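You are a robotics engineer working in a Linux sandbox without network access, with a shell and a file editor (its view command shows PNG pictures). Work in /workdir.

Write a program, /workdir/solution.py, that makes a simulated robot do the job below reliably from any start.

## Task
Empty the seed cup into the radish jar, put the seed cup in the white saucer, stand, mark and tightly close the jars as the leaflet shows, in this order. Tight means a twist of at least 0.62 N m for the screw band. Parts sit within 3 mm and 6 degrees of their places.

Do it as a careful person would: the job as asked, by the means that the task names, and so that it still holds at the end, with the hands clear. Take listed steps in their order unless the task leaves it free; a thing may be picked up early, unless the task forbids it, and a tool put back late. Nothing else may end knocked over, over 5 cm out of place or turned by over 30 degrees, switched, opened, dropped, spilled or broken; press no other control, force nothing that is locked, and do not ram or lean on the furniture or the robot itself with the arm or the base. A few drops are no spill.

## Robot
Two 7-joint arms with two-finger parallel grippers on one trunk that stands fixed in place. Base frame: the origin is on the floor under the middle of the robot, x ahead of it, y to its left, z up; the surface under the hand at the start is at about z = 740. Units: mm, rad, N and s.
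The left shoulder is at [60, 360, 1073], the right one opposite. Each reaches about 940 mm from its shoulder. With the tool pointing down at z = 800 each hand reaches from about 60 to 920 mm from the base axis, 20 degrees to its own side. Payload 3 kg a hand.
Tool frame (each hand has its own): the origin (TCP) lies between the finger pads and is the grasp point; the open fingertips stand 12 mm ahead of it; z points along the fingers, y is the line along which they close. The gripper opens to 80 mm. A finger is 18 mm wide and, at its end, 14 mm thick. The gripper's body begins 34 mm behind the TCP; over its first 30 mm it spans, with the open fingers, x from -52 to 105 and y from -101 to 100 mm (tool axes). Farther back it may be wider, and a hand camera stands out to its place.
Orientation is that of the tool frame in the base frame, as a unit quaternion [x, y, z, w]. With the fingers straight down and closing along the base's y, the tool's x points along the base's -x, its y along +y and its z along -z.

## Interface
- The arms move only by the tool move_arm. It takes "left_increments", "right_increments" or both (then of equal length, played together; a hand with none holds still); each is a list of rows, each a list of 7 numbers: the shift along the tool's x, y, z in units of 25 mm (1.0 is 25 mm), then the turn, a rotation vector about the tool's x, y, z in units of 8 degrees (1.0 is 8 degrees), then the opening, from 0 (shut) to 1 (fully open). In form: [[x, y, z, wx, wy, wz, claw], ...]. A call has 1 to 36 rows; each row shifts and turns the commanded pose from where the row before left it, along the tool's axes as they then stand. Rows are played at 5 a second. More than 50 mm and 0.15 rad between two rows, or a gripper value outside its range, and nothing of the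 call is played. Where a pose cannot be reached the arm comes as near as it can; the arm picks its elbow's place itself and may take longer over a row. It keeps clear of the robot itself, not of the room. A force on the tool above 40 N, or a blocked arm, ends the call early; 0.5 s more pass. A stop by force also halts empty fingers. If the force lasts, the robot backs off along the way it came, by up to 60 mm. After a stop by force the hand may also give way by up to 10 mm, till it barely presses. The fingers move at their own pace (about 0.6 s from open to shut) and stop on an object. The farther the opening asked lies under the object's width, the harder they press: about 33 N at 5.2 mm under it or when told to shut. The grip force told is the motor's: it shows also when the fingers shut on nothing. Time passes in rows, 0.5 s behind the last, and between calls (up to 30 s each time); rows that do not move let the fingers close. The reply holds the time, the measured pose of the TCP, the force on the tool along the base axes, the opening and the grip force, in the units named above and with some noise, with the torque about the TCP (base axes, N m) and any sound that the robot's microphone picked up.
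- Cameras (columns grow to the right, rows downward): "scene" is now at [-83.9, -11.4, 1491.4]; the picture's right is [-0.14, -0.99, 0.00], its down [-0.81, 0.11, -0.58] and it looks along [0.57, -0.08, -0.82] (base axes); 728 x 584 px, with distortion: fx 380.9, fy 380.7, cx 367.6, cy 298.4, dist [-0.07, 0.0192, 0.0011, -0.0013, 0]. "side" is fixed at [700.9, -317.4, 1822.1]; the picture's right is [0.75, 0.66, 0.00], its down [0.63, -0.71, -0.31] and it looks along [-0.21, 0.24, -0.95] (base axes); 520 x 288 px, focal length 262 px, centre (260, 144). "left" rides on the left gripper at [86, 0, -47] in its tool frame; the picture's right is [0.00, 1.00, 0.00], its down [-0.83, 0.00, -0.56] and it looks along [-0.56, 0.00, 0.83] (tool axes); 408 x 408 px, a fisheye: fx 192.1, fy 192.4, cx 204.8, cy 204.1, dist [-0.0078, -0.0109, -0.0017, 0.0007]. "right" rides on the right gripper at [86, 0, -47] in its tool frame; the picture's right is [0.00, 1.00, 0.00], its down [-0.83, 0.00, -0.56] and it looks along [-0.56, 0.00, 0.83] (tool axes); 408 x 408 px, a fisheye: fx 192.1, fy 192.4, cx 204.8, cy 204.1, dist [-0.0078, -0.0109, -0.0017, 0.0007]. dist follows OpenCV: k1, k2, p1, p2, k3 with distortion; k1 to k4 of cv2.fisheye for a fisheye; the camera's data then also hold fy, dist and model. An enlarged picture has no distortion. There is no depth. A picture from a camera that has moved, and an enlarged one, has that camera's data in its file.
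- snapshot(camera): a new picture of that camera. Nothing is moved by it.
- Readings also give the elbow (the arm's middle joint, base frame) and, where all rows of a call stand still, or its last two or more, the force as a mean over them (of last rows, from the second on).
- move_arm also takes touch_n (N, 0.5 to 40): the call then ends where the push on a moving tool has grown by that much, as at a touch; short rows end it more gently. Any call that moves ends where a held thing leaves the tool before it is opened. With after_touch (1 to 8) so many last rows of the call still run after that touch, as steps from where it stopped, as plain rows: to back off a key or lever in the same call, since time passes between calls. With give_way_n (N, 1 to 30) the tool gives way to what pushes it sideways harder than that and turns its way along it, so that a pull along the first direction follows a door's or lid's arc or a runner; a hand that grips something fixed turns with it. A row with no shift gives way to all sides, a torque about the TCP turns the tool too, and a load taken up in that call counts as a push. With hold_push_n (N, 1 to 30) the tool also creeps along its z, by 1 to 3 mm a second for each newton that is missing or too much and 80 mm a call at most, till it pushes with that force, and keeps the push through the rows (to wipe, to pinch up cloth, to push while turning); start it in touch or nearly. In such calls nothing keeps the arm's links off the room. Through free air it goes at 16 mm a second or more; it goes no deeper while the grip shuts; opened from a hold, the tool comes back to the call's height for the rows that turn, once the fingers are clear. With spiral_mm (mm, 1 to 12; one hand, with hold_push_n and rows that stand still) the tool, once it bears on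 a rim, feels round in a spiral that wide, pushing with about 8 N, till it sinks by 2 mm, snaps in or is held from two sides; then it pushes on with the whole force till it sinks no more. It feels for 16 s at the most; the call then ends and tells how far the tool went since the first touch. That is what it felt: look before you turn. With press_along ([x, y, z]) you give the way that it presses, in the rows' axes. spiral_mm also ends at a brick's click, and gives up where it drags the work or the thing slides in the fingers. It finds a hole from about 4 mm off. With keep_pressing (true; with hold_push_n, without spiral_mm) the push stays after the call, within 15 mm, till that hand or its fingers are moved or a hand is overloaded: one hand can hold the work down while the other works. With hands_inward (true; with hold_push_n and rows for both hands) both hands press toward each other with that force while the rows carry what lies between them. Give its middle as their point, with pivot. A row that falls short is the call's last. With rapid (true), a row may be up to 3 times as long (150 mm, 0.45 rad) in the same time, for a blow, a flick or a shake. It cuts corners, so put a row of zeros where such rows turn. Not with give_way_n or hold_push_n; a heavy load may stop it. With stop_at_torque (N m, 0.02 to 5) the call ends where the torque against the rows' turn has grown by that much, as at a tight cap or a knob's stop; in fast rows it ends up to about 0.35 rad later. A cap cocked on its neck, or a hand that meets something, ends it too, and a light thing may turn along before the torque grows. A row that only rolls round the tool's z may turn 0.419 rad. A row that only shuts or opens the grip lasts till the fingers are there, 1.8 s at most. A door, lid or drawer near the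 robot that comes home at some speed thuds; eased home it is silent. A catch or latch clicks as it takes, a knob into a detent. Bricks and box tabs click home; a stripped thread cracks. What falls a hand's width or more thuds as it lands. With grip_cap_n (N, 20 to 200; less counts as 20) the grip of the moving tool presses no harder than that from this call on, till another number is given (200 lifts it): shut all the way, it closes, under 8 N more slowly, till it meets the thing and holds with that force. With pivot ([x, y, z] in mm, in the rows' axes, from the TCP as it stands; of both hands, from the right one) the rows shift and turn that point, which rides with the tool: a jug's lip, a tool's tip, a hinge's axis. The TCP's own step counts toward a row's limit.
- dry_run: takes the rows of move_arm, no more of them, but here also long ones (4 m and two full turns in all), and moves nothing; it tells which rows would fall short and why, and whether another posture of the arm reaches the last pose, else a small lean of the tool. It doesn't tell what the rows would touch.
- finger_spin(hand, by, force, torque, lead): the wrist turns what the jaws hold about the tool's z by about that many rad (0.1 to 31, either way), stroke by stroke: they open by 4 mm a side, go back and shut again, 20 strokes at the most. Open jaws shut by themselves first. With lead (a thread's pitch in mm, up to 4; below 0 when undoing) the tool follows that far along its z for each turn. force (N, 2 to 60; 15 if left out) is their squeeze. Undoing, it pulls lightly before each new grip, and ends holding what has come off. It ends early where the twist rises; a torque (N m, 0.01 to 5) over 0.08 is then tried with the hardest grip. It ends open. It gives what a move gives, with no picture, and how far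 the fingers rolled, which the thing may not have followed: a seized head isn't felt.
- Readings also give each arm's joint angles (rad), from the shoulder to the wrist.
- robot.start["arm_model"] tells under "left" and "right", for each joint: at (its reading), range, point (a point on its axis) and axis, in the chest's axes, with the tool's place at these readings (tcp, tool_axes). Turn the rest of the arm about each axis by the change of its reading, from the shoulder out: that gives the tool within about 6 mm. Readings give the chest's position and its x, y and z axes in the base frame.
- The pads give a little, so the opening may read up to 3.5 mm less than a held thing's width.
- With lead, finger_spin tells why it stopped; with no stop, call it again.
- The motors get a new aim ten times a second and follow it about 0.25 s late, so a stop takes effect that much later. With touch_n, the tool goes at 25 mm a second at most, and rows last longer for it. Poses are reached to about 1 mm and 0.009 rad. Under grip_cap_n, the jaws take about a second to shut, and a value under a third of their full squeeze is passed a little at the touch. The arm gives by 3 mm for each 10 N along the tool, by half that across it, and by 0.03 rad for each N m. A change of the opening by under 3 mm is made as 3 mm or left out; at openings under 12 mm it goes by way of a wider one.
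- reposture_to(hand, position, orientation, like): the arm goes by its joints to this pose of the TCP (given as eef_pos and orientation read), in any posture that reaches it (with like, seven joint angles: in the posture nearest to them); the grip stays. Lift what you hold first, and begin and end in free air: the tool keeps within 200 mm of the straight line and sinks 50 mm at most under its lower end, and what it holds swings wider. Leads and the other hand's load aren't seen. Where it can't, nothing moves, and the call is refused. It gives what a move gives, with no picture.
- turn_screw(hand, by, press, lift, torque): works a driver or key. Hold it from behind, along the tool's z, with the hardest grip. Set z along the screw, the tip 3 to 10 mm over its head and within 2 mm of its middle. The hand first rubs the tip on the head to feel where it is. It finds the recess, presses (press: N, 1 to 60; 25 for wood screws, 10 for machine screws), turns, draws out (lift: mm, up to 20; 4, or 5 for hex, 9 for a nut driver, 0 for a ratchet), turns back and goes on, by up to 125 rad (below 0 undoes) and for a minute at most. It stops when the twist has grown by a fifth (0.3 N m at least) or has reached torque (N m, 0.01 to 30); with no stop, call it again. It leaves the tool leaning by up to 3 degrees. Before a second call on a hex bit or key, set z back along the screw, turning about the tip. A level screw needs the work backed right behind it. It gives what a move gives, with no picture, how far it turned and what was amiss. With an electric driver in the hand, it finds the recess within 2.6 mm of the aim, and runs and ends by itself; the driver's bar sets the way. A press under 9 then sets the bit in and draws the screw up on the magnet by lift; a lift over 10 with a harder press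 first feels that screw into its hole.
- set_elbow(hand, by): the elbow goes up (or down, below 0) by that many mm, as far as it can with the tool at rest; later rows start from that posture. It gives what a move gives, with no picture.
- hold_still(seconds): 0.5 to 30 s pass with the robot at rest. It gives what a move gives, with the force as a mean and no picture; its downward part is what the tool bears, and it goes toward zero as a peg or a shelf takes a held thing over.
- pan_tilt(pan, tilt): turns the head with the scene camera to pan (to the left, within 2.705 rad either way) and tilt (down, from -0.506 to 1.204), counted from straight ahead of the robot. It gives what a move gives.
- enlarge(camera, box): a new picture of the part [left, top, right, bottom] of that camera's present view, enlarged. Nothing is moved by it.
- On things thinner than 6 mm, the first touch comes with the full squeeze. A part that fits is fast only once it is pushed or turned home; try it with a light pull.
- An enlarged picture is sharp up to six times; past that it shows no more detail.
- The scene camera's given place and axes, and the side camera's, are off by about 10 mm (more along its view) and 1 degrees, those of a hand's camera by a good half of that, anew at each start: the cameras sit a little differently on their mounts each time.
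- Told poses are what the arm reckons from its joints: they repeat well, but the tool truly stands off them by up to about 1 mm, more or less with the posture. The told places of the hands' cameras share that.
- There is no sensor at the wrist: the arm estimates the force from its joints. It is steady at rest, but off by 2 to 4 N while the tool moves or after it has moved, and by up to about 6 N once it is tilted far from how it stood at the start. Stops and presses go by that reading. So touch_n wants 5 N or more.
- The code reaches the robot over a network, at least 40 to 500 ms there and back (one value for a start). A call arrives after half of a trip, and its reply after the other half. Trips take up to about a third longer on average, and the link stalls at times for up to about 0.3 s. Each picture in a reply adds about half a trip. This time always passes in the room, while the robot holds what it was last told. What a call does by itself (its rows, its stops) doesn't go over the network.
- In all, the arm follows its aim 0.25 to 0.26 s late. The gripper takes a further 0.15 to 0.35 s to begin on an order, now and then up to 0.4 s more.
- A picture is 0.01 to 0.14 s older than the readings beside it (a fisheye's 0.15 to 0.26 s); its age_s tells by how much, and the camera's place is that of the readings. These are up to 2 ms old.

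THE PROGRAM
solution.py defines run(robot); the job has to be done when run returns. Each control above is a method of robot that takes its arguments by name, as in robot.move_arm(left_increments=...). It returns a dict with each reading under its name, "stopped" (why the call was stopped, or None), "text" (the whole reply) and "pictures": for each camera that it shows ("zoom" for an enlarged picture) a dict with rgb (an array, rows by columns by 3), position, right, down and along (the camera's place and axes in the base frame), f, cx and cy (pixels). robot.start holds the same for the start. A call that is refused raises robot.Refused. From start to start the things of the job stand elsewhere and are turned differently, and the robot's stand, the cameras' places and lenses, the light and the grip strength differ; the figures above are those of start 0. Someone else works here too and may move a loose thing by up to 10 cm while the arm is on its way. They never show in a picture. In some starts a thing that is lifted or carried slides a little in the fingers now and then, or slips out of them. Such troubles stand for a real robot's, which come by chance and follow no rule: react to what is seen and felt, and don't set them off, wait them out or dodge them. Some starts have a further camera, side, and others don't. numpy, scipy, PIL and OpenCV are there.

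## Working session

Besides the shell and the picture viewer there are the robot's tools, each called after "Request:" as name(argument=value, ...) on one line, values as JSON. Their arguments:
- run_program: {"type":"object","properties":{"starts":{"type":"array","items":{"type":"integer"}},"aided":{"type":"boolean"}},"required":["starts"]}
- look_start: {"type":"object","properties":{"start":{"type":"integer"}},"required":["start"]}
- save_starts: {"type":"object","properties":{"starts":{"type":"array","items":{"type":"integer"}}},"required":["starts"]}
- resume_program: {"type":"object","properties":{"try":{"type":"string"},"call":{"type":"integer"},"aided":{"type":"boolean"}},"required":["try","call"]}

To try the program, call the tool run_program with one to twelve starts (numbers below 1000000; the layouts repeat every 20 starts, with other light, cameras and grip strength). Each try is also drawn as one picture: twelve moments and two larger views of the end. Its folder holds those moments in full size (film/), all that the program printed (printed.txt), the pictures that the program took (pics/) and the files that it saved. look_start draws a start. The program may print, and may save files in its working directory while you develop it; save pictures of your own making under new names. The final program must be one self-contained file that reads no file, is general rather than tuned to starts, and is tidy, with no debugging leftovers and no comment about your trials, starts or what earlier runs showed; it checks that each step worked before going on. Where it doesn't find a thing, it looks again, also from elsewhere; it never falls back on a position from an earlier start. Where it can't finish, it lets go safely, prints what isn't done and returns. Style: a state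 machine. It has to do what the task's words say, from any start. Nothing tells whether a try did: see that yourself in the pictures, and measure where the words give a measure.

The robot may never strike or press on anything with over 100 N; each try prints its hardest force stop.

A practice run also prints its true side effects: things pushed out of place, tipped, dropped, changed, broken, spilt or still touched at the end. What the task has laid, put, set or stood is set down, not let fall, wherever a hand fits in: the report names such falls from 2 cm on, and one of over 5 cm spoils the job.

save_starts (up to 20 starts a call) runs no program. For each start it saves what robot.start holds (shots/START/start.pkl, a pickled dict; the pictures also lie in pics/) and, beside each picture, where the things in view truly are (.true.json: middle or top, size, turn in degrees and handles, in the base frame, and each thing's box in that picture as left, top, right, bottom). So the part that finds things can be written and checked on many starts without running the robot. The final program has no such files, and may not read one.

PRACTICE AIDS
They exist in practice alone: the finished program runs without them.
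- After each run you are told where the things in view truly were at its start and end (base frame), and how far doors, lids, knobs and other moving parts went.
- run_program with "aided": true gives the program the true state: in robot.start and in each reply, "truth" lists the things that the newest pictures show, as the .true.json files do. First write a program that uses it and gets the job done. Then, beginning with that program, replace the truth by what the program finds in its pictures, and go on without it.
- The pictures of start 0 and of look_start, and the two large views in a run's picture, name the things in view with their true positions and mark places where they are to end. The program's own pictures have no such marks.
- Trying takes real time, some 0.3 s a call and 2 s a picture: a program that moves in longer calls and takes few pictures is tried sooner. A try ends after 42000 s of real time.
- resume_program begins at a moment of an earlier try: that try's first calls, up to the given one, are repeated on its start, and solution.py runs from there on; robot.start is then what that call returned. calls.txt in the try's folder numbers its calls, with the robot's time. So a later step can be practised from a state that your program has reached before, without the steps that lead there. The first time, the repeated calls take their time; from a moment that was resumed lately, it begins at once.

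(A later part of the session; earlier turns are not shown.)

Request:
run_program(starts=[300,301,302,304,305,306,307,310,311,312,314,315])

```text
start 300: the program ran to its end; ended at 1475 s after 807 calls; force stops 0; side effects: none; picture: runs/068_start300/film.png
truly, at the start (base frame, mm): seed cup middle [577.0, 205.0, 763.0], turned -165.0 degrees; radish jar middle [665.0, 206.0, 798.0], turned -93.0 degrees; cup saucer top [623.0, 370.0, 750.0], turned 101.0 degrees; wooden jar stand middle [697.0, -4.0, 757.0], turned -82.0 degrees; radish marker middle [745.0, -395.0, 770.0], turned -90.0 degrees; sprouting screen middle [545.0, -227.0, 752.0], turned -90.0 degrees; mung jar middle [775.0, 306.0, 798.0], turned -93.0 degrees; mung marker middle [745.0, -235.0, 770.0], turned -90.0 degrees; sprouting screen middle [532.0, -308.0, 752.0], turned -18.0 degrees; lentil jar middle [560.0, 81.0, 792.0], turned 84.0 degrees; lentil marker middle [745.0, -315.0, 770.0], turned -90.0 degrees; sprouting screen middle [514.0, -426.0, 752.0], turned -171.0 degrees; screw band middle [640.0, -227.0, 756.0], turned 90.0 degrees; screw band middle [694.0, -339.0, 756.0], turned 178.0 degrees; screw band middle [617.0, -395.0, 756.0], turned 173.0 degrees
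truly, at the end (base frame, mm): seed cup middle [624.0, 370.0, 767.0], turned -74.0 degrees; radish jar middle [681.0, 93.0, 804.0], turned 60.0 degrees; cup saucer top [623.0, 370.0, 750.0], turned 101.0 degrees; wooden jar stand middle [679.0, 6.0, 757.0], turned -82.0 degrees; radish marker middle [625.0, 85.0, 776.0], turned -81.0 degrees; sprouting screen middle [693.0, 9.0, 857.0], turned 123.0 degrees; mung jar middle [693.0, 9.0, 804.0], turned 47.0 degrees; mung marker middle [637.0, 1.0, 776.0], turned -81.0 degrees; sprouting screen middle [681.0, 93.0, 857.0], turned -100.0 degrees; lentil jar middle [707.0, -76.0, 804.0], turned 30.0 degrees; lentil marker middle [649.0, -85.0, 776.0], turned -80.0 degrees; sprouting screen middle [706.0, -76.0, 857.0], turned -46.0 degrees; screw band middle [681.0, 93.0, 856.0], turned -101.0 degrees; screw band middle [707.0, -76.0, 856.0], turned -130.0 degrees; screw band middle [693.0, 9.0, 856.0], turned -25.0 degrees; white saucer middle [623.0, 370.0, 753.0], turned 101.0 degrees
Trying to put a screen on the mung jar: no screen is seen where it was
Done.

start 301: the program ran to its end; ended at 1303 s after 789 calls; force stops 0; side effects: none; picture: runs/068_start301/film.png
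truly, at the start (base frame, mm): seed cup middle [541.0, 193.0, 763.0], turned 171.0 degrees; radish jar middle [675.0, 238.0, 798.0], turned 23.0 degrees; cup saucer top [559.0, 321.0, 750.0], turned 70.0 degrees; wooden jar stand middle [615.0, -37.0, 757.0], turned 14.0 degrees; radish marker middle [695.0, -395.0, 770.0], turned -90.0 degrees; sprouting screen middle [492.0, -208.0, 752.0], turned -81.0 degrees; mung jar middle [709.0, 391.0, 798.0], turned -18.0 degrees; mung marker middle [695.0, -235.0, 770.0], turned -90.0 degrees; sprouting screen middle [495.0, -315.0, 752.0], turned -90.0 degrees; lentil jar middle [516.0, 104.0, 792.0], turned 84.0 degrees; lentil marker middle [695.0, -315.0, 770.0], turned -90.0 degrees; sprouting screen middle [518.0, -404.0, 752.0], turned -19.0 degrees; screw band middle [590.0, -227.0, 756.0], turned 90.0 degrees; screw band middle [606.0, -315.0, 756.0], turned -50.0 degrees; screw band middle [607.0, -405.0, 756.0], turned 90.0 degrees
truly, at the end (base frame, mm): seed cup middle [558.0, 320.0, 767.0], turned -84.0 degrees; radish jar middle [531.0, -8.0, 804.0], turned 92.0 degrees; cup saucer top [559.0, 321.0, 750.0], turned 70.0 degrees; wooden jar stand middle [614.0, -38.0, 757.0], turned -11.0 degrees; radish marker middle [521.0, -64.0, 776.0], turned 169.0 degrees; sprouting screen middle [531.0, -8.0, 857.0], turned -44.0 degrees; mung jar middle [616.0, -25.0, 804.0], turned 74.0 degrees; mung marker middle [605.0, -79.0, 776.0], turned -11.0 degrees; sprouting screen middle [615.0, -24.0, 857.0], turned -13.0 degrees; lentil jar middle [702.0, -39.0, 804.0], turned -172.0 degrees; lentil marker middle [690.0, -95.0, 776.0], turned 170.0 degrees; sprouting screen middle [701.0, -39.0, 857.0], turned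 -172.0 degrees; screw band middle [531.0, -8.0, 856.0], turned 176.0 degrees; screw band middle [702.0, -39.0, 856.0], turned -142.0 degrees; screw band middle [616.0, -25.0, 856.0], turned 177.0 degrees; white saucer middle [559.0, 321.0, 753.0], turned 70.0 degrees
Done.

start 302: the program ran to its end; ended at 943 s after 543 calls; force stops 0; side effects: none; picture: runs/068_start302/film.png
truly, at the start (base frame, mm): seed cup middle [563.0, 225.0, 763.0], turned 104.0 degrees; radish jar middle [730.0, 297.0, 798.0], turned 36.0 degrees; cup saucer top [602.0, 336.0, 750.0], turned -88.0 degrees; wooden jar stand middle [617.0, 8.0, 757.0], turned -89.0 degrees; radish marker middle [791.0, -426.0, 770.0], turned -91.0 degrees; sprouting screen middle [573.0, -245.0, 752.0], turned 70.0 degrees; mung jar middle [765.0, 383.0, 798.0], turned -90.0 degrees; mung marker middle [794.0, -266.0, 770.0], turned -91.0 degrees; sprouting screen middle [593.0, -342.0, 752.0], turned -91.0 degrees; lentil jar middle [765.0, 207.0, 798.0], turned -90.0 degrees; lentil marker middle [793.0, -346.0, 770.0], turned -91.0 degrees; sprouting screen middle [610.0, -422.0, 752.0], turned -161.0 degrees; screw band middle [656.0, -256.0, 756.0], turned 65.0 degrees; screw band middle [688.0, -344.0, 756.0], turned 89.0 degrees; screw band middle [686.0, -432.0, 756.0], turned 89.0 degrees
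truly, at the end (base frame, mm): seed cup middle [600.0, 335.0, 767.0], turned 149.0 degrees; radish jar middle [688.0, 182.0, 787.0], turned 7.0 degrees; cup saucer top [602.0, 336.0, 750.0], turned -88.0 degrees; wooden jar stand middle [637.0, 8.0, 757.0], turned -90.0 degrees; radish marker middle [791.0, -426.0, 770.0], turned -91.0 degrees; sprouting screen middle [573.0, -245.0, 752.0], turned 70.0 degrees; mung jar middle [765.0, 383.0, 798.0], turned -90.0 degrees; mung marker middle [794.0, -266.0, 770.0], turned -91.0 degrees; sprouting screen middle [593.0, -342.0, 752.0], turned -91.0 degrees; lentil jar middle [765.0, 206.0, 798.0], turned -89.0 degrees; lentil marker middle [793.0, -346.0, 770.0], turned -91.0 degrees; sprouting screen middle [610.0, -422.0, 752.0], turned -161.0 degrees; screw band middle [656.0, -256.0, 756.0], turned 65.0 degrees; screw band middle [688.0, -344.0, 756.0], turned 89.0 degrees; screw band middle [686.0, -432.0, 756.0], turned 89.0 degrees; white saucer middle [602.0, 336.0, 753.0], turned -88.0 degrees
Trying to stand the radish jar: the left hand was stopped in row 9 (left hand): the held thing left the tool; the commanded pose is now the measured one
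Trying to stand the radish jar: no jar is seen where it was
Trying to recover: something is in the way of the fingers at the radish lying jar
Trying to recover: something is in the way of the fingers at the radish lying jar
Trying to recover: something is in the way of the fingers at the radish lying jar
Trying to recover: something is in the way of the fingers at the radish lying jar
Trying to recover: something is in the way of the fingers at the radish lying jar
Trying to recover: something is in the way of the fingers at the radish lying jar
Trying to recover: something is in the way of the fingers at the radish lying jar
Trying to recover: something is in the way of the fingers at the radish lying jar
Not done: stand the radish jar; stand the mung jar; stand the lentil jar; put a screen on the radish jar; put a screen on the mung jar; put a screen on the lent

start 304: the program ran to its end; ended at 1838 s after 1039 calls; force stops 0; side effects: none; picture: runs/068_start304/film.png
truly, at the start (base frame, mm): seed cup middle [639.0, 268.0, 763.0], turned 134.0 degrees; radish jar middle [741.0, 322.0, 798.0], turned 65.0 degrees; cup saucer top [575.0, 400.0, 750.0], turned -90.0 degrees; wooden jar stand middle [620.0, 47.0, 757.0], turned 154.0 degrees; radish marker middle [731.0, -348.0, 770.0], turned -94.0 degrees; sprouting screen middle [544.0, -166.0, 752.0], turned -94.0 degrees; mung jar middle [755.0, 447.0, 798.0], turned -153.0 degrees; mung marker middle [743.0, -189.0, 770.0], turned -94.0 degrees; sprouting screen middle [538.0, -254.0, 752.0], turned -94.0 degrees; lentil jar middle [552.0, 286.0, 798.0], turned 27.0 degrees; lentil marker middle [737.0, -269.0, 770.0], turned -94.0 degrees; sprouting screen middle [514.0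, -337.0, 752.0], turned 176.0 degrees; screw band middle [683.0, -162.0, 756.0], turned -154.0 degrees; screw band middle [644.0, -251.0, 756.0], turned -3.0 degrees; screw band middle [626.0, -349.0, 756.0], turned 86.0 degrees; jar board middle [645.0, 345.0, 745.0], turned -90.0 degrees
truly, at the end (base frame, mm): seed cup middle [575.0, 400.0, 767.0], turned -76.0 degrees; radish jar middle [701.0, -4.0, 804.0], turned -127.0 degrees; cup saucer top [575.0, 400.0, 750.0], turned -90.0 degrees; wooden jar stand middle [631.0, 45.0, 757.0], turned 154.0 degrees; radish marker middle [727.0, 44.0, 776.0], turned 154.0 degrees; sprouting screen middle [547.0, 70.0, 857.0], turned 7.0 degrees; mung jar middle [624.0, 33.0, 804.0], turned -78.0 degrees; mung marker middle [650.0, 83.0, 776.0], turned 154.0 degrees; sprouting screen middle [701.0, -4.0, 857.0], turned -180.0 degrees; lentil jar middle [547.0, 71.0, 804.0], turned 85.0 degrees; lentil marker middle [573.0, 121.0, 776.0], turned 154.0 degrees; sprouting screen middle [624.0, 33.0, 857.0], turned -125.0 degrees; screw band middle [624.0, 33.0, 856.0], turned -80.0 degrees; screw band middle [701.0, -4.0, 856.0], turned -85.0 degrees; screw band middle [547.0, 71.0, 856.0], turned -164.0 degrees; white saucer middle [575.0, 400.0, 753.0], turned -90.0 degrees
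Trying to put a band on the mung jar: the band stops 11 mm over its seat
Done.

start 305: the program ran to its end; ended at 1852 s after 1140 calls; force stops 0; side effects: none; picture: runs/068_start305/film.png
truly, at the start (base frame, mm): seed cup middle [574.0, 101.0, 757.0], turned 46.0 degrees; radish jar middle [632.0, 296.0, 798.0], turned -164.0 degrees; cup saucer top [520.0, 307.0, 750.0], turned -90.0 degrees; wooden jar stand middle [556.0, -97.0, 757.0], turned -180.0 degrees; radish marker middle [669.0, -452.0, 770.0], turned -102.0 degrees; sprouting screen middle [494.0, -247.0, 752.0], turned -161.0 degrees; mung jar middle [717.0, 396.0, 798.0], turned 120.0 degrees; mung marker middle [702.0, -295.0, 770.0], turned -102.0 degrees; sprouting screen middle [490.0, -332.0, 752.0], turned -102.0 degrees; lentil jar middle [647.0, 211.0, 798.0], turned -11.0 degrees; lentil marker middle [686.0, -374.0, 770.0], turned -102.0 degrees; sprouting screen middle [472.0, -418.0, 752.0], turned -102.0 degrees; screw band middle [615.0, -258.0, 756.0], turned 95.0 degrees; screw band middle [615.0, -347.0, 756.0], turned -171.0 degrees; screw band middle [565.0, -438.0, 756.0], turned 78.0 degrees
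truly, at the end (base frame, mm): seed cup middle [521.0, 307.0, 767.0], turned -15.0 degrees; radish jar middle [651.0, -109.0, 804.0], turned -68.0 degrees; cup saucer top [520.0, 307.0, 750.0], turned -90.0 degrees; wooden jar stand middle [566.0, -96.0, 757.0], turned -179.0 degrees; radish marker middle [651.0, -52.0, 776.0], turned 1.0 degrees; sprouting screen middle [651.0, -108.0, 857.0], turned -5.0 degrees; mung jar middle [566.0, -110.0, 804.0], turned 148.0 degrees; mung marker middle [566.0, -54.0, 776.0], turned -179.0 degrees; sprouting screen middle [481.0, -113.0, 857.0], turned -53.0 degrees; lentil jar middle [480.0, -113.0, 804.0], turned 24.0 degrees; lentil marker middle [479.0, -56.0, 776.0], turned -179.0 degrees; sprouting screen middle [566.0, -111.0, 857.0], turned 14.0 degrees; screw band middle [651.0, -109.0, 856.0], turned -125.0 degrees; screw band middle [480.0, -113.0, 856.0], turned -18.0 degrees; screw band middle [566.0, -110.0, 856.0], turned 172.0 degrees; white saucer middle [520.0, 307.0, 753.0], turned -90.0 degrees
Trying to put the seed cup in the saucer: the cup is not in the middle of the saucer
Trying to put a screen on the radish jar: no screen is seen where it was
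Trying to put a band on the radish jar: the band stops 12 mm over its seat
Done.

start 306: the program ran to its end; ended at 1233 s after 824 calls; force stops 0; side effects: none; picture: runs/068_start306/film.png
truly, at the start (base frame, mm): seed cup middle [529.0, 53.0, 757.0], turned 48.0 degrees; radish jar middle [579.0, 263.0, 798.0], turned -119.0 degrees; cup saucer top [584.0, 360.0, 750.0], turned -99.0 degrees; wooden jar stand middle [683.0, -16.0, 757.0], turned -93.0 degrees; radish marker middle [745.0, -395.0, 770.0], turned -90.0 degrees; sprouting screen middle [545.0, -227.0, 752.0], turned -90.0 degrees; mung jar middle [721.0, 320.0, 798.0], turned -152.0 degrees; mung marker middle [745.0, -235.0, 770.0], turned -90.0 degrees; sprouting screen middle [545.0, -315.0, 752.0], turned -90.0 degrees; lentil jar middle [681.0, 208.0, 798.0], turned 41.0 degrees; lentil marker middle [745.0, -315.0, 770.0], turned -90.0 degrees; sprouting screen middle [545.0, -403.0, 752.0], turned -90.0 degrees; screw band middle [625.0, -226.0, 756.0], turned -41.0 degrees; screw band middle [691.0, -325.0, 756.0], turned -82.0 degrees; screw band middle [688.0, -413.0, 756.0], turned 134.0 degrees; band board middle [645.0, -315.0, 754.0], turned -90.0 degrees
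truly, at the end (base frame, mm): seed cup middle [585.0, 360.0, 767.0], turned -102.0 degrees; radish jar middle [704.0, 79.0, 804.0], turned 22.0 degrees; cup saucer top [584.0, 360.0, 750.0], turned -99.0 degrees; wooden jar stand middle [684.0, -6.0, 757.0], turned -94.0 degrees; radish marker middle [648.0, 83.0, 776.0], turned -95.0 degrees; sprouting screen middle [704.0, 80.0, 857.0], turned 104.0 degrees; mung jar middle [697.0, -7.0, 804.0], turned -178.0 degrees; mung marker middle [642.0, -2.0, 776.0], turned -95.0 degrees; sprouting screen middle [697.0, -6.0, 857.0], turned -149.0 degrees; lentil jar middle [692.0, -92.0, 804.0], turned 138.0 degrees; lentil marker middle [635.0, -88.0, 776.0], turned -95.0 degrees; sprouting screen middle [692.0, -93.0, 857.0], turned 7.0 degrees; screw band middle [704.0, 79.0, 856.0], turned 130.0 degrees; screw band middle [697.0, -7.0, 856.0], turned 111.0 degrees; screw band middle [692.0, -92.0, 856.0], turned 157.0 degrees; white saucer middle [584.0, 360.0, 753.0], turned -99.0 degrees
Done.

start 307: the program ran to its end; ended at 1391 s after 923 calls; force stops 0; side effects: none; picture: runs/068_start307/film.png
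truly, at the start (base frame, mm): seed cup middle [585.0, 193.0, 763.0], turned 42.0 degrees; radish jar middle [634.0, 290.0, 798.0], turned 161.0 degrees; cup saucer top [525.0, 350.0, 750.0], turned -90.0 degrees; wooden jar stand middle [601.0, -6.0, 757.0], turned 50.0 degrees; radish marker middle [691.0, -420.0, 770.0], turned -88.0 degrees; sprouting screen middle [467.0, -274.0, 752.0], turned -153.0 degrees; mung jar middle [665.0, 383.0, 798.0], turned -90.0 degrees; mung marker middle [685.0, -261.0, 770.0], turned -88.0 degrees; sprouting screen middle [488.0, -348.0, 752.0], turned -88.0 degrees; lentil jar middle [684.0, 200.0, 798.0], turned 100.0 degrees; lentil marker middle [688.0, -340.0, 770.0], turned -88.0 degrees; sprouting screen middle [476.0, -422.0, 752.0], turned 148.0 degrees; screw band middle [625.0, -264.0, 756.0], turned -147.0 degrees; screw band middle [583.0, -345.0, 756.0], turned 92.0 degrees; screw band middle [603.0, -434.0, 756.0], turned -174.0 degrees; jar board middle [595.0, 295.0, 745.0], turned -90.0 degrees
truly, at the end (base frame, mm): seed cup middle [525.0, 349.0, 767.0], turned 57.0 degrees; radish jar middle [534.0, -64.0, 804.0], turned -134.0 degrees; cup saucer top [525.0, 350.0, 750.0], turned -90.0 degrees; wooden jar stand middle [599.0, -7.0, 757.0], turned 50.0 degrees; radish marker middle [577.0, -100.0, 776.0], turned -130.0 degrees; sprouting screen middle [589.0, 4.0, 857.0], turned -87.0 degrees; mung jar middle [588.0, 3.0, 804.0], turned 21.0 degrees; mung marker middle [632.0, -34.0, 776.0], turned 50.0 degrees; sprouting screen middle [535.0, -64.0, 857.0], turned -22.0 degrees; lentil jar middle [644.0, 69.0, 804.0], turned 96.0 degrees; lentil marker middle [687.0, 32.0, 776.0], turned -130.0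 degrees; sprouting screen middle [644.0, 69.0, 857.0], turned -172.0 degrees; screw band middle [588.0, 3.0, 856.0], turned -161.0 degrees; screw band middle [534.0, -64.0, 856.0], turned -123.0 degrees; screw band middle [644.0, 69.0, 856.0], turned 28.0 degrees; white saucer middle [525.0, 350.0, 753.0], turned -90.0 degrees
Trying to put a band on the lentil jar: no band is seen where it was
Done.

start 310: the program ran to its end; ended at 1745 s after 944 calls; force stops 0; side effects: none; picture: runs/068_start310/film.png
truly, at the start (base frame, mm): seed cup middle [655.0, 190.0, 763.0], turned 57.0 degrees; radish jar middle [779.0, 291.0, 798.0], turned -89.0 degrees; cup saucer top [672.0, 318.0, 750.0], turned 105.0 degrees; wooden jar stand middle [709.0, -9.0, 757.0], turned -64.0 degrees; radish marker middle [795.0, -395.0, 770.0], turned -90.0 degrees; sprouting screen middle [595.0, -227.0, 752.0], turned -90.0 degrees; mung jar middle [778.0, 379.0, 798.0], turned -89.0 degrees; mung marker middle [795.0, -235.0, 770.0], turned -90.0 degrees; sprouting screen middle [595.0, -315.0, 752.0], turned -90.0 degrees; lentil jar middle [781.0, 203.0, 798.0], turned -89.0 degrees; lentil marker middle [795.0, -315.0, 770.0], turned -90.0 degrees; sprouting screen middle [606.0, -393.0, 752.0], turned 8.0 degrees; screw band middle [690.0, -227.0, 756.0], turned 90.0 degrees; screw band middle [722.0, -312.0, 756.0], turned -65.0 degrees; screw band middle [690.0, -403.0, 756.0], turned 90.0 degrees; band board middle [695.0, -315.0, 754.0], turned -90.0 degrees
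truly, at the end (base frame, mm): seed cup middle [671.0, 318.0, 767.0], turned 41.0 degrees; radish jar middle [693.0, 79.0, 804.0], turned 109.0 degrees; cup saucer top [672.0, 318.0, 750.0], turned 105.0 degrees; wooden jar stand middle [679.0, -8.0, 757.0], turned -90.0 degrees; radish marker middle [636.0, 78.0, 776.0], turned -90.0 degrees; sprouting screen middle [694.0, -9.0, 857.0], turned -32.0 degrees; mung jar middle [694.0, -8.0, 804.0], turned -38.0 degrees; mung marker middle [637.0, -8.0, 776.0], turned -90.0 degrees; sprouting screen middle [693.0, 79.0, 857.0], turned 101.0 degrees; lentil jar middle [693.0, -93.0, 804.0], turned 18.0 degrees; lentil marker middle [638.0, -94.0, 776.0], turned -90.0 degrees; sprouting screen middle [692.0, -93.0, 857.0], turned 123.0 degrees; screw band middle [693.0, 79.0, 856.0], turned -78.0 degrees; screw band middle [693.0, -93.0, 856.0], turned 177.0 degrees; screw band middle [694.0, -8.0, 856.0], turned 38.0 degrees; white saucer middle [672.0, 318.0, 753.0], turned 105.0 degrees
Trying to empty the seed cup into the radish jar: the left hand was stopped in row 3 (left hand): the held thing left the tool; the commanded pose is now the me
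Trying to put a band on the lentil jar: the right hand was stopped in row 13 (right hand): the held thing left the tool; the commanded pose is now the measured 
Trying to tighten the radish jar: the right hand was stopped in row 4 (right hand): the held thing left the tool; the commanded pose is now the measured one
Done.

start 311: the program ran to its end; ended at 1304 s after 773 calls; force stops 0; side effects: none; picture: runs/068_start311/film.png
truly, at the start (base frame, mm): seed cup middle [549.0, 269.0, 763.0], turned 14.0 degrees; radish jar middle [665.0, 299.0, 798.0], turned -88.0 degrees; cup saucer top [530.0, 388.0, 751.0], turned 94.0 degrees; wooden jar stand middle [643.0, -5.0, 757.0], turned -106.0 degrees; radish marker middle [690.0, -385.0, 770.0], turned -90.0 degrees; sprouting screen middle [490.0, -217.0, 752.0], turned -90.0 degrees; mung jar middle [634.0, 393.0, 798.0], turned 149.0 degrees; mung marker middle [690.0, -225.0, 770.0], turned -90.0 degrees; sprouting screen middle [490.0, -305.0, 752.0], turned -90.0 degrees; lentil jar middle [628.0, 221.0, 798.0], turned 171.0 degrees; lentil marker middle [690.0, -305.0, 770.0], turned -90.0 degrees; sprouting screen middle [490.0, -393.0, 752.0], turned -90.0 degrees; screw band middle [626.0, -221.0, 756.0], turned 96.0 degrees; screw band middle [585.0, -305.0, 756.0], turned 90.0 degrees; screw band middle [585.0, -393.0, 756.0], turned 90.0 degrees; jar board middle [595.0, 297.0, 745.0], turned -88.0 degrees
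truly, at the end (base frame, mm): seed cup middle [530.0, 388.0, 767.0], turned 59.0 degrees; radish jar middle [662.0, 92.0, 804.0], turned 51.0 degrees; cup saucer top [530.0, 387.0, 750.0], turned 94.0 degrees; wooden jar stand middle [644.0, 7.0, 757.0], turned -92.0 degrees; radish marker middle [605.0, 95.0, 776.0], turned 88.0 degrees; sprouting screen middle [655.0, -79.0, 857.0], turned -16.0 degrees; mung jar middle [658.0, 6.0, 804.0], turned -73.0 degrees; mung marker middle [602.0, 9.0, 776.0], turned -92.0 degrees; sprouting screen middle [662.0, 92.0, 857.0], turned -37.0 degrees; lentil jar middle [655.0, -80.0, 804.0], turned -97.0 degrees; lentil marker middle [599.0, -77.0, 776.0], turned -92.0 degrees; sprouting screen middle [658.0, 7.0, 857.0], turned 47.0 degrees; screw band middle [662.0, 92.0, 856.0], turned 44.0 degrees; screw band middle [658.0, 6.0, 856.0], turned -153.0 degrees; screw band middle [655.0, -80.0, 856.0], turned -145.0 degrees; white saucer middle [530.0, 387.0, 754.0], turned 94.0 degrees
Done.

start 312: the program ran to its end; ended at 1355 s after 918 calls; force stops 0; side effects: none; picture: runs/068_start312/film.png
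truly, at the start (base frame, mm): seed cup middle [523.0, 266.0, 763.0], turned -142.0 degrees; radish jar middle [697.0, 255.0, 798.0], turned -13.0 degrees; cup saucer top [518.0, 399.0, 750.0], turned 171.0 degrees; wooden jar stand middle [614.0, 45.0, 757.0], turned -85.0 degrees; radish marker middle [698.0, -329.0, 770.0], turned -87.0 degrees; sprouting screen middle [467.0, -187.0, 752.0], turned 55.0 degrees; mung jar middle [635.0, 454.0, 799.0], turned 175.0 degrees; mung marker middle [689.0, -170.0, 770.0], turned -87.0 degrees; sprouting screen middle [494.0, -260.0, 752.0], turned -87.0 degrees; lentil jar middle [465.0, 109.0, 792.0], turned 61.0 degrees; lentil marker middle [694.0, -249.0, 770.0], turned -87.0 degrees; sprouting screen middle [497.0, -328.0, 752.0], turned 112.0 degrees; screw band middle [589.0, -153.0, 756.0], turned -131.0 degrees; screw band middle [635.0, -245.0, 756.0], turned -10.0 degrees; screw band middle [593.0, -343.0, 756.0], turned 93.0 degrees; band board middle [594.0, -255.0, 754.0], turned -87.0 degrees
truly, at the end (base frame, mm): seed cup middle [519.0, 401.0, 767.0], turned -22.0 degrees; radish jar middle [621.0, 146.0, 804.0], turned -46.0 degrees; cup saucer top [518.0, 399.0, 750.0], turned 171.0 degrees; wooden jar stand middle [615.0, 58.0, 757.0], turned -85.0 degrees; radish marker middle [565.0, 140.0, 776.0], turned 96.0 degrees; sprouting screen middle [636.0, -26.0, 857.0], turned 116.0 degrees; mung jar middle [629.0, 60.0, 804.0], turned 123.0 degrees; mung marker middle [573.0, 55.0, 776.0], turned -85.0 degrees; sprouting screen middle [621.0, 146.0, 857.0], turned -45.0 degrees; lentil jar middle [637.0, -26.0, 804.0], turned 122.0 degrees; lentil marker middle [581.0, -31.0, 776.0], turned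 -85.0 degrees; sprouting screen middle [628.0, 61.0, 857.0], turned 92.0 degrees; screw band middle [621.0, 146.0, 856.0], turned -124.0 degrees; screw band middle [637.0, -26.0, 856.0], turned -153.0 degrees; screw band middle [629.0, 60.0, 856.0], turned 87.0 degrees; white saucer middle [518.0, 399.0, 753.0], turned 171.0 degrees
Done.

start 314: the program ran to its end; ended at 1209 s after 809 calls; force stops 0; side effects: none; picture: runs/068_start314/film.png
truly, at the start (base frame, mm): seed cup middle [607.0, 176.0, 757.0], turned 173.0 degrees; radish jar middle [736.0, 349.0, 798.0], turned 83.0 degrees; cup saucer top [617.0, 401.0, 750.0], turned 99.0 degrees; wooden jar stand middle [613.0, 60.0, 757.0], turned -8.0 degrees; radish marker middle [741.0, -345.0, 770.0], turned -93.0 degrees; sprouting screen middle [537.0, -181.0, 752.0], turned 115.0 degrees; mung jar middle [715.0, 433.0, 798.0], turned -90.0 degrees; mung marker middle [748.0, -185.0, 770.0], turned -93.0 degrees; sprouting screen middle [545.0, -256.0, 752.0], turned -93.0 degrees; lentil jar middle [540.0, 263.0, 798.0], turned 60.0 degrees; lentil marker middle [745.0, -265.0, 770.0], turned -93.0 degrees; sprouting screen middle [541.0, -344.0, 752.0], turned -93.0 degrees; screw band middle [637.0, -181.0, 756.0], turned 177.0 degrees; screw band middle [638.0, -273.0, 756.0], turned 62.0 degrees; screw band middle [679.0, -362.0, 756.0], turned -162.0 degrees; jar board middle [645.0, 345.0, 745.0], turned -90.0 degrees
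truly, at the end (base frame, mm): seed cup middle [616.0, 402.0, 767.0], turned -98.0 degrees; radish jar middle [529.0, 85.0, 804.0], turned 138.0 degrees; cup saucer top [617.0, 401.0, 750.0], turned 99.0 degrees; wooden jar stand middle [613.0, 60.0, 757.0], turned -8.0 degrees; radish marker middle [522.0, 31.0, 776.0], turned -8.0 degrees; sprouting screen middle [616.0, 74.0, 857.0], turned 145.0 degrees; mung jar middle [616.0, 74.0, 804.0], turned -92.0 degrees; mung marker middle [607.0, 19.0, 776.0], turned -8.0 degrees; sprouting screen middle [529.0, 85.0, 857.0], turned -9.0 degrees; lentil jar middle [699.0, 61.0, 804.0], turned -114.0 degrees; lentil marker middle [693.0, 7.0, 776.0], turned -8.0 degrees; sprouting screen middle [699.0, 60.0, 857.0], turned 123.0 degrees; screw band middle [616.0, 74.0, 856.0], turned -154.0 degrees; screw band middle [529.0, 85.0, 856.0], turned -115.0 degrees; screw band middle [699.0, 61.0, 856.0], turned -39.0 degrees; white saucer middle [617.0, 401.0, 753.0], turned 99.0 degrees
Done.

start 315: the program ran to its end; ended at 702 s after 421 calls; force stops 0; side effects: none; picture: runs/068_start315/film.png
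truly, at the start (base frame, mm): seed cup middle [462.0, 130.0, 757.0], turned -146.0 degrees; radish jar middle [676.0, 299.0, 798.0], turned 0.0 degrees; cup saucer top [518.0, 339.0, 750.0], turned -172.0 degrees; wooden jar stand middle [552.0, -12.0, 757.0], turned -2.0 degrees; radish marker middle [687.0, -412.0, 770.0], turned -93.0 degrees; sprouting screen middle [487.0, -253.0, 752.0], turned -65.0 degrees; mung jar middle [697.0, 395.0, 798.0], turned -113.0 degrees; mung marker middle [694.0, -252.0, 770.0], turned -93.0 degrees; sprouting screen middle [491.0, -323.0, 752.0], turned -93.0 degrees; lentil jar middle [629.0, 215.0, 798.0], turned -16.0 degrees; lentil marker middle [691.0, -332.0, 770.0], turned -93.0 degrees; sprouting screen middle [471.0, -427.0, 752.0], turned -2.0 degrees; screw band middle [590.0, -239.0, 756.0], turned 87.0 degrees; screw band middle [602.0, -344.0, 756.0], turned -178.0 degrees; screw band middle [582.0, -415.0, 756.0], turned 87.0 degrees; band board middle [591.0, -327.0, 754.0], turned -93.0 degrees
truly, at the end (base frame, mm): seed cup middle [517.0, 339.0, 767.0], turned 19.0 degrees; radish jar middle [661.0, 300.0, 798.0], turned 1.0 degrees; cup saucer top [518.0, 339.0, 750.0], turned -172.0 degrees; wooden jar stand middle [552.0, -12.0, 757.0], turned -2.0 degrees; radish marker middle [687.0, -412.0, 770.0], turned -93.0 degrees; sprouting screen middle [487.0, -253.0, 752.0], turned -65.0 degrees; mung jar middle [697.0, 395.0, 798.0], turned -113.0 degrees; mung marker middle [694.0, -252.0, 770.0], turned -93.0 degrees; sprouting screen middle [491.0, -323.0, 752.0], turned -93.0 degrees; lentil jar middle [629.0, 215.0, 798.0], turned -16.0 degrees; lentil marker middle [691.0, -332.0, 770.0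], turned -93.0 degrees; sprouting screen middle [471.0, -427.0, 752.0], turned -2.0 degrees; screw band middle [590.0, -239.0, 756.0], turned 87.0 degrees; screw band middle [602.0, -344.0, 756.0], turned -178.0 degrees; screw band middle [582.0, -415.0, 756.0], turned 87.0 degrees; white saucer middle [518.0, 339.0, 753.0], turned -172.0 degrees
Trying to set up the right camera: the band is not seen where it was
Trying to set up the right camera: the band is not seen where it was
Trying to set up the right camera: the band is not seen where it was
Trying to set up the right camera: the band is not seen where it was
Trying to set up the right camera: the band is not seen where it was
Trying to set up the right camera: the band is not seen where it was
Trying to set up the right camera: the band is not seen where it was
Trying to set up the right camera: the band is not seen where it was
Not done: set up the right camera; bring the stand within reach; stand the radish jar; stand the mung jar; stand the lentil jar; put a screen on the radish jar;
```

```bash
cd /workdir; cat runs/068_start315/log.txt | cut -c1-200 | head -50; echo; sed -n '/stand the radish jar/,$p' runs/068_start302/log.txt | cut -c1-200 | head -50
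```

```text
[0 0s] find the things
[7 8s] set up the left camera
[22 45s]   mount [3.52, 0.1, 5.46, 0.01, 0.04, 0.03]
[22 45s] empty the seed cup into the radish jar
[25 53s]   sight jar h 195 aside 1 score 0.91 [674.8 299.6] moved [-0.7  2.3] dz 0.9 err None tilt None
[31 60s]   sight label h 93 aside 82 score 0.69 [674.7 300.3] moved [-0.2  0.7] dz -0.1 err None tilt None
[41 82s]    landed [ 0.7  0.2 -0.5] 
[46 87s]   sight jar h 195 aside 1 score 0.91 [660.3 300.1] moved [0.3 0.1] dz 0.3 err None tilt None
[49 91s]   sight cup h 195 aside 2 score 0.92 [461.6 129.9] moved [-1.7 -3.8] dz 0.5 err None tilt None
[56 116s]   sight jar h 194 aside 1 score 0.87 [696.3 394.6] moved [-1.2  0.7] dz 2.4 err None tilt None
[59 119s]   sight jar h 195 aside 1 score 0.90 [628.4 215.2] moved [ 0.1 -0.4] dz 1.8 err None tilt None
[65 132s]   sight cup h 114 aside 21 score 0.84 [462.7 130.1] moved [1.1 0.2] dz -0.7 err None tilt None
[73 149s]   sight jar h 128 aside 12 score 0.55 [659.5 300.1] moved [-0.8 -0. ] dz -5.2 err None tilt None
[74 149s]   sight cup h 81 aside 21 score 0.82 [674.7 270.7] moved [-1.3 -1.1] dz -0.3 err None tilt None
[81 174s]   seed left 0.0
[81 174s] put the seed cup in the saucer
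[84 178s]   sight saucer h 200 aside 0 score 0.90 [517.6 339.3] moved [ 0.1 -0.2] dz -0.1 err None tilt None
[90 190s]   sight saucer h 126 aside 21 score 0.66 [516.6 339.9] moved [-1.   0.5] dz -0.8 err None tilt None
[91 196s]    landed [-0.4 -0.1  0.3] 
[96 202s]   sight cup h 195 aside 0 score 0.88 [516.  338.9] moved [-1.6 -0.4] dz 0.5 err None tilt None
[97 202s]   sight saucer h 218 aside 2 score 0.89 [517.5 339.3] moved [1.5 0.4] dz 0.2 err None tilt None
[97 202s] set up the right camera
Trying to set up the right camera: the band is not seen where it was
[116 232s]   overlook left
[123 252s]   overlook right
[133 264s]   sight band h 195 aside 1 score 0.82 [ 587.2 -399.4] moved [-12.8  16.6] dz -7.1 err None tilt None
[136 267s]   sight band h 195 aside 1 score 0.80 [ 587.3 -399.9] moved [ 0.1 -0.5] dz -7.0 err None tilt None
[137 267s]   sight upturned band h 202 aside 1 score 0.53 [ 587.4 -400. ] moved [ 0.  -0.1] dz 1.4 err None tilt None
[138 267s]   sight band h 202 aside 1 score 0.81 [ 587.4 -399.9] moved [0. 0.] dz 0.2 err None tilt None
[138 267s] set up the right camera
Trying to set up the right camera: the band is not seen where it was
[156 294s]   overlook left
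[163 314s]   overlook right
[173 326s]   sight band h 195 aside 1 score 0.82 [ 587.2 -399.5] moved [-12.8  16.5] dz -7.1 err None tilt None
[176 328s]   sight band h 195 aside 1 score 0.80 [ 587.3 -400. ] moved [ 0.1 -0.4] dz -7.1 err None tilt None
[177 328s]   sight upturned band h 202 aside 1 score 0.54 [ 587.4 -399.9] moved [0.1 0. ] dz 1.4 err None tilt None
[178 328s]   sight band h 202 aside 1 score 0.81 [ 587.3 -399.9] moved [0.  0.1] dz 0.2 err None tilt None
[178 328s] set up the right camera
Trying to set up the right camera: the band is not seen where it was
[196 355s]   overlook left
[203 375s]   overlook right
[213 387s]   sight band h 195 aside 1 score 0.81 [ 587.5 -399.6] moved [-12.5  16.4] dz -7.0 err None tilt None
[216 390s]   sight band h 195 aside 1 score 0.81 [ 587.3 -399.8] moved [-0.2 -0.3] dz -6.6 err None tilt None
[217 390s]   sight upturned band h 201 aside 1 score 0.53 [ 587.2 -399.9] moved [-0.1 -0.1] dz 1.2 err None tilt None
[218 390s]   sight band h 201 aside 1 score 0.81 [ 587.3 -399.9] moved [-0. -0.] dz -0.1 err None tilt None
[218 390s] set up the right camera
Trying to set up the right camera: the band is not seen where it was
[236 416s]   overlook left
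[243 437s]   overlook right
[253 448s]   sight band h 195 aside 1 score 0.81 [ 587.5 -399.7] moved [-12.5  16.3] dz -7.2 err None tilt None

[147 279s] stand the radish jar
[150 284s]   sight jar h 195 aside 1 score 0.92 [699.9 301.2] moved [-0.3 -0.1] dz 0.4 err None tilt None
[156 290s]   sight label h 85 aside 85 score 0.72 [699.7 300.5] moved [-0.2 -0.6] dz 0.2 err None tilt None
   [161] heard: thud
   [161] stopped: stopped in row 9 (left hand): the held thing left the tool; the commanded pose is now the measured one
Trying to stand the radish jar: the left hand was stopped in row 9 (left hand): the held thing left the tool; the commanded pose is now the measured one
[167 305s]   overlook left
[174 324s]   overlook right
[181 330s] stand the radish jar
[184 338s]   sight jar h 195 aside 0 score 0.08 [684.6 310.5] moved [-15.3   9.4] dz -13.8 err None tilt None
Trying to stand the radish jar: no jar is seen where it was
[189 344s]   overlook left
[196 363s]   overlook right
[206 377s]   sight jar h 195 aside 0 score 0.09 [679.7 304.4] moved [-20.2   3.2] dz -26.8 err None tilt None
[221 395s]   sight lying jar h 195 aside 1 score 0.34 [681.7 173.5] moved [-0.8  2.1] dz -11.0 err None tilt None
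Trying to recover: something is in the way of the fingers at the radish lying jar
[232 418s]   overlook left
[239 437s]   overlook right
[249 452s]   sight jar h 196 aside 1 score 0.18 [680.4 157.3] moved [ -1.3 -16.2] dz -14.8 err None tilt None
[264 470s]   sight lying jar h 196 aside 2 score 0.36 [684.4 174. ] moved [-1.   2.6] dz -15.5 err None tilt None
Trying to recover: something is in the way of the fingers at the radish lying jar
[276 491s]   overlook left
[283 510s]   overlook right
[293 525s]   sight jar h 195 aside 1 score 0.18 [681.1 158.3] moved [ -3.4 -15.7] dz -15.2 err None tilt None
[308 543s]   sight lying jar h 196 aside 1 score 0.35 [686.1 173.4] moved [0.6 2. ] dz -13.3 err None tilt None
Trying to recover: something is in the way of the fingers at the radish lying jar
[321 566s]   overlook left
[328 585s]   overlook right
[338 601s]   sight jar h 195 aside 1 score 0.18 [681.6 158. ] moved [ -4.4 -15.5] dz -14.8 err None tilt None
[353 619s]   sight lying jar h 196 aside 0 score 0.35 [685.4 173.7] moved [0.  2.3] dz -12.9 err None tilt None
Trying to recover: something is in the way of the fingers at the radish lying jar
[365 640s]   overlook left
[372 659s]   overlook right
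[382 675s]   sight jar h 195 aside 2 score 0.18 [681.2 158.2] moved [ -4.3 -15.5] dz -14.8 err None tilt None
[397 693s]   sight lying jar h 195 aside 1 score 0.35 [685.5 173.9] moved [-0.9  2.6] dz -12.8 err None tilt None
Trying to recover: something is in the way of the fingers at the radish lying jar
[410 716s]   overlook left
[417 734s]   overlook right
[427 749s]   sight jar h 195 aside 1 score 0.18 [681.6 157.8] moved [ -4.  -16.2] dz -14.9 err None tilt None
[442 768s]   sight lying jar h 195 aside 1 score 0.35 [685.7 174.3] moved [0.2 2.9] dz -13.8 err None tilt None
Trying to recover: something is in the way of the fingers at the radish lying jar
[454 790s]   overlook left
[461 809s]   overlook right
[471 824s]   sight jar h 195 aside 1 score 0.18 [681.3 158.5] moved [ -4.4 -15.8] dz -15.1 err None tilt None
[486 842s]   sight lying jar h 196 aside 0 score 0.36 [685.4 173.8] moved [-1.   2.4] dz -13.3 err None tilt None
Trying to recover: something is in the way of the fingers at the radish lying jar
[500 869s]   overlook left
[507 888s]   overlook right
[517 902s]   sight jar h 195 aside 0 score 0.17 [681.5 158.4] moved [ -3.9 -15.4] dz -15.4 err None tilt None
[533 922s]   sight lying jar h 195 aside 1 score 0.35 [685.4 173.8] moved [-0.1  2.5] dz -12.5 err None tilt None
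```

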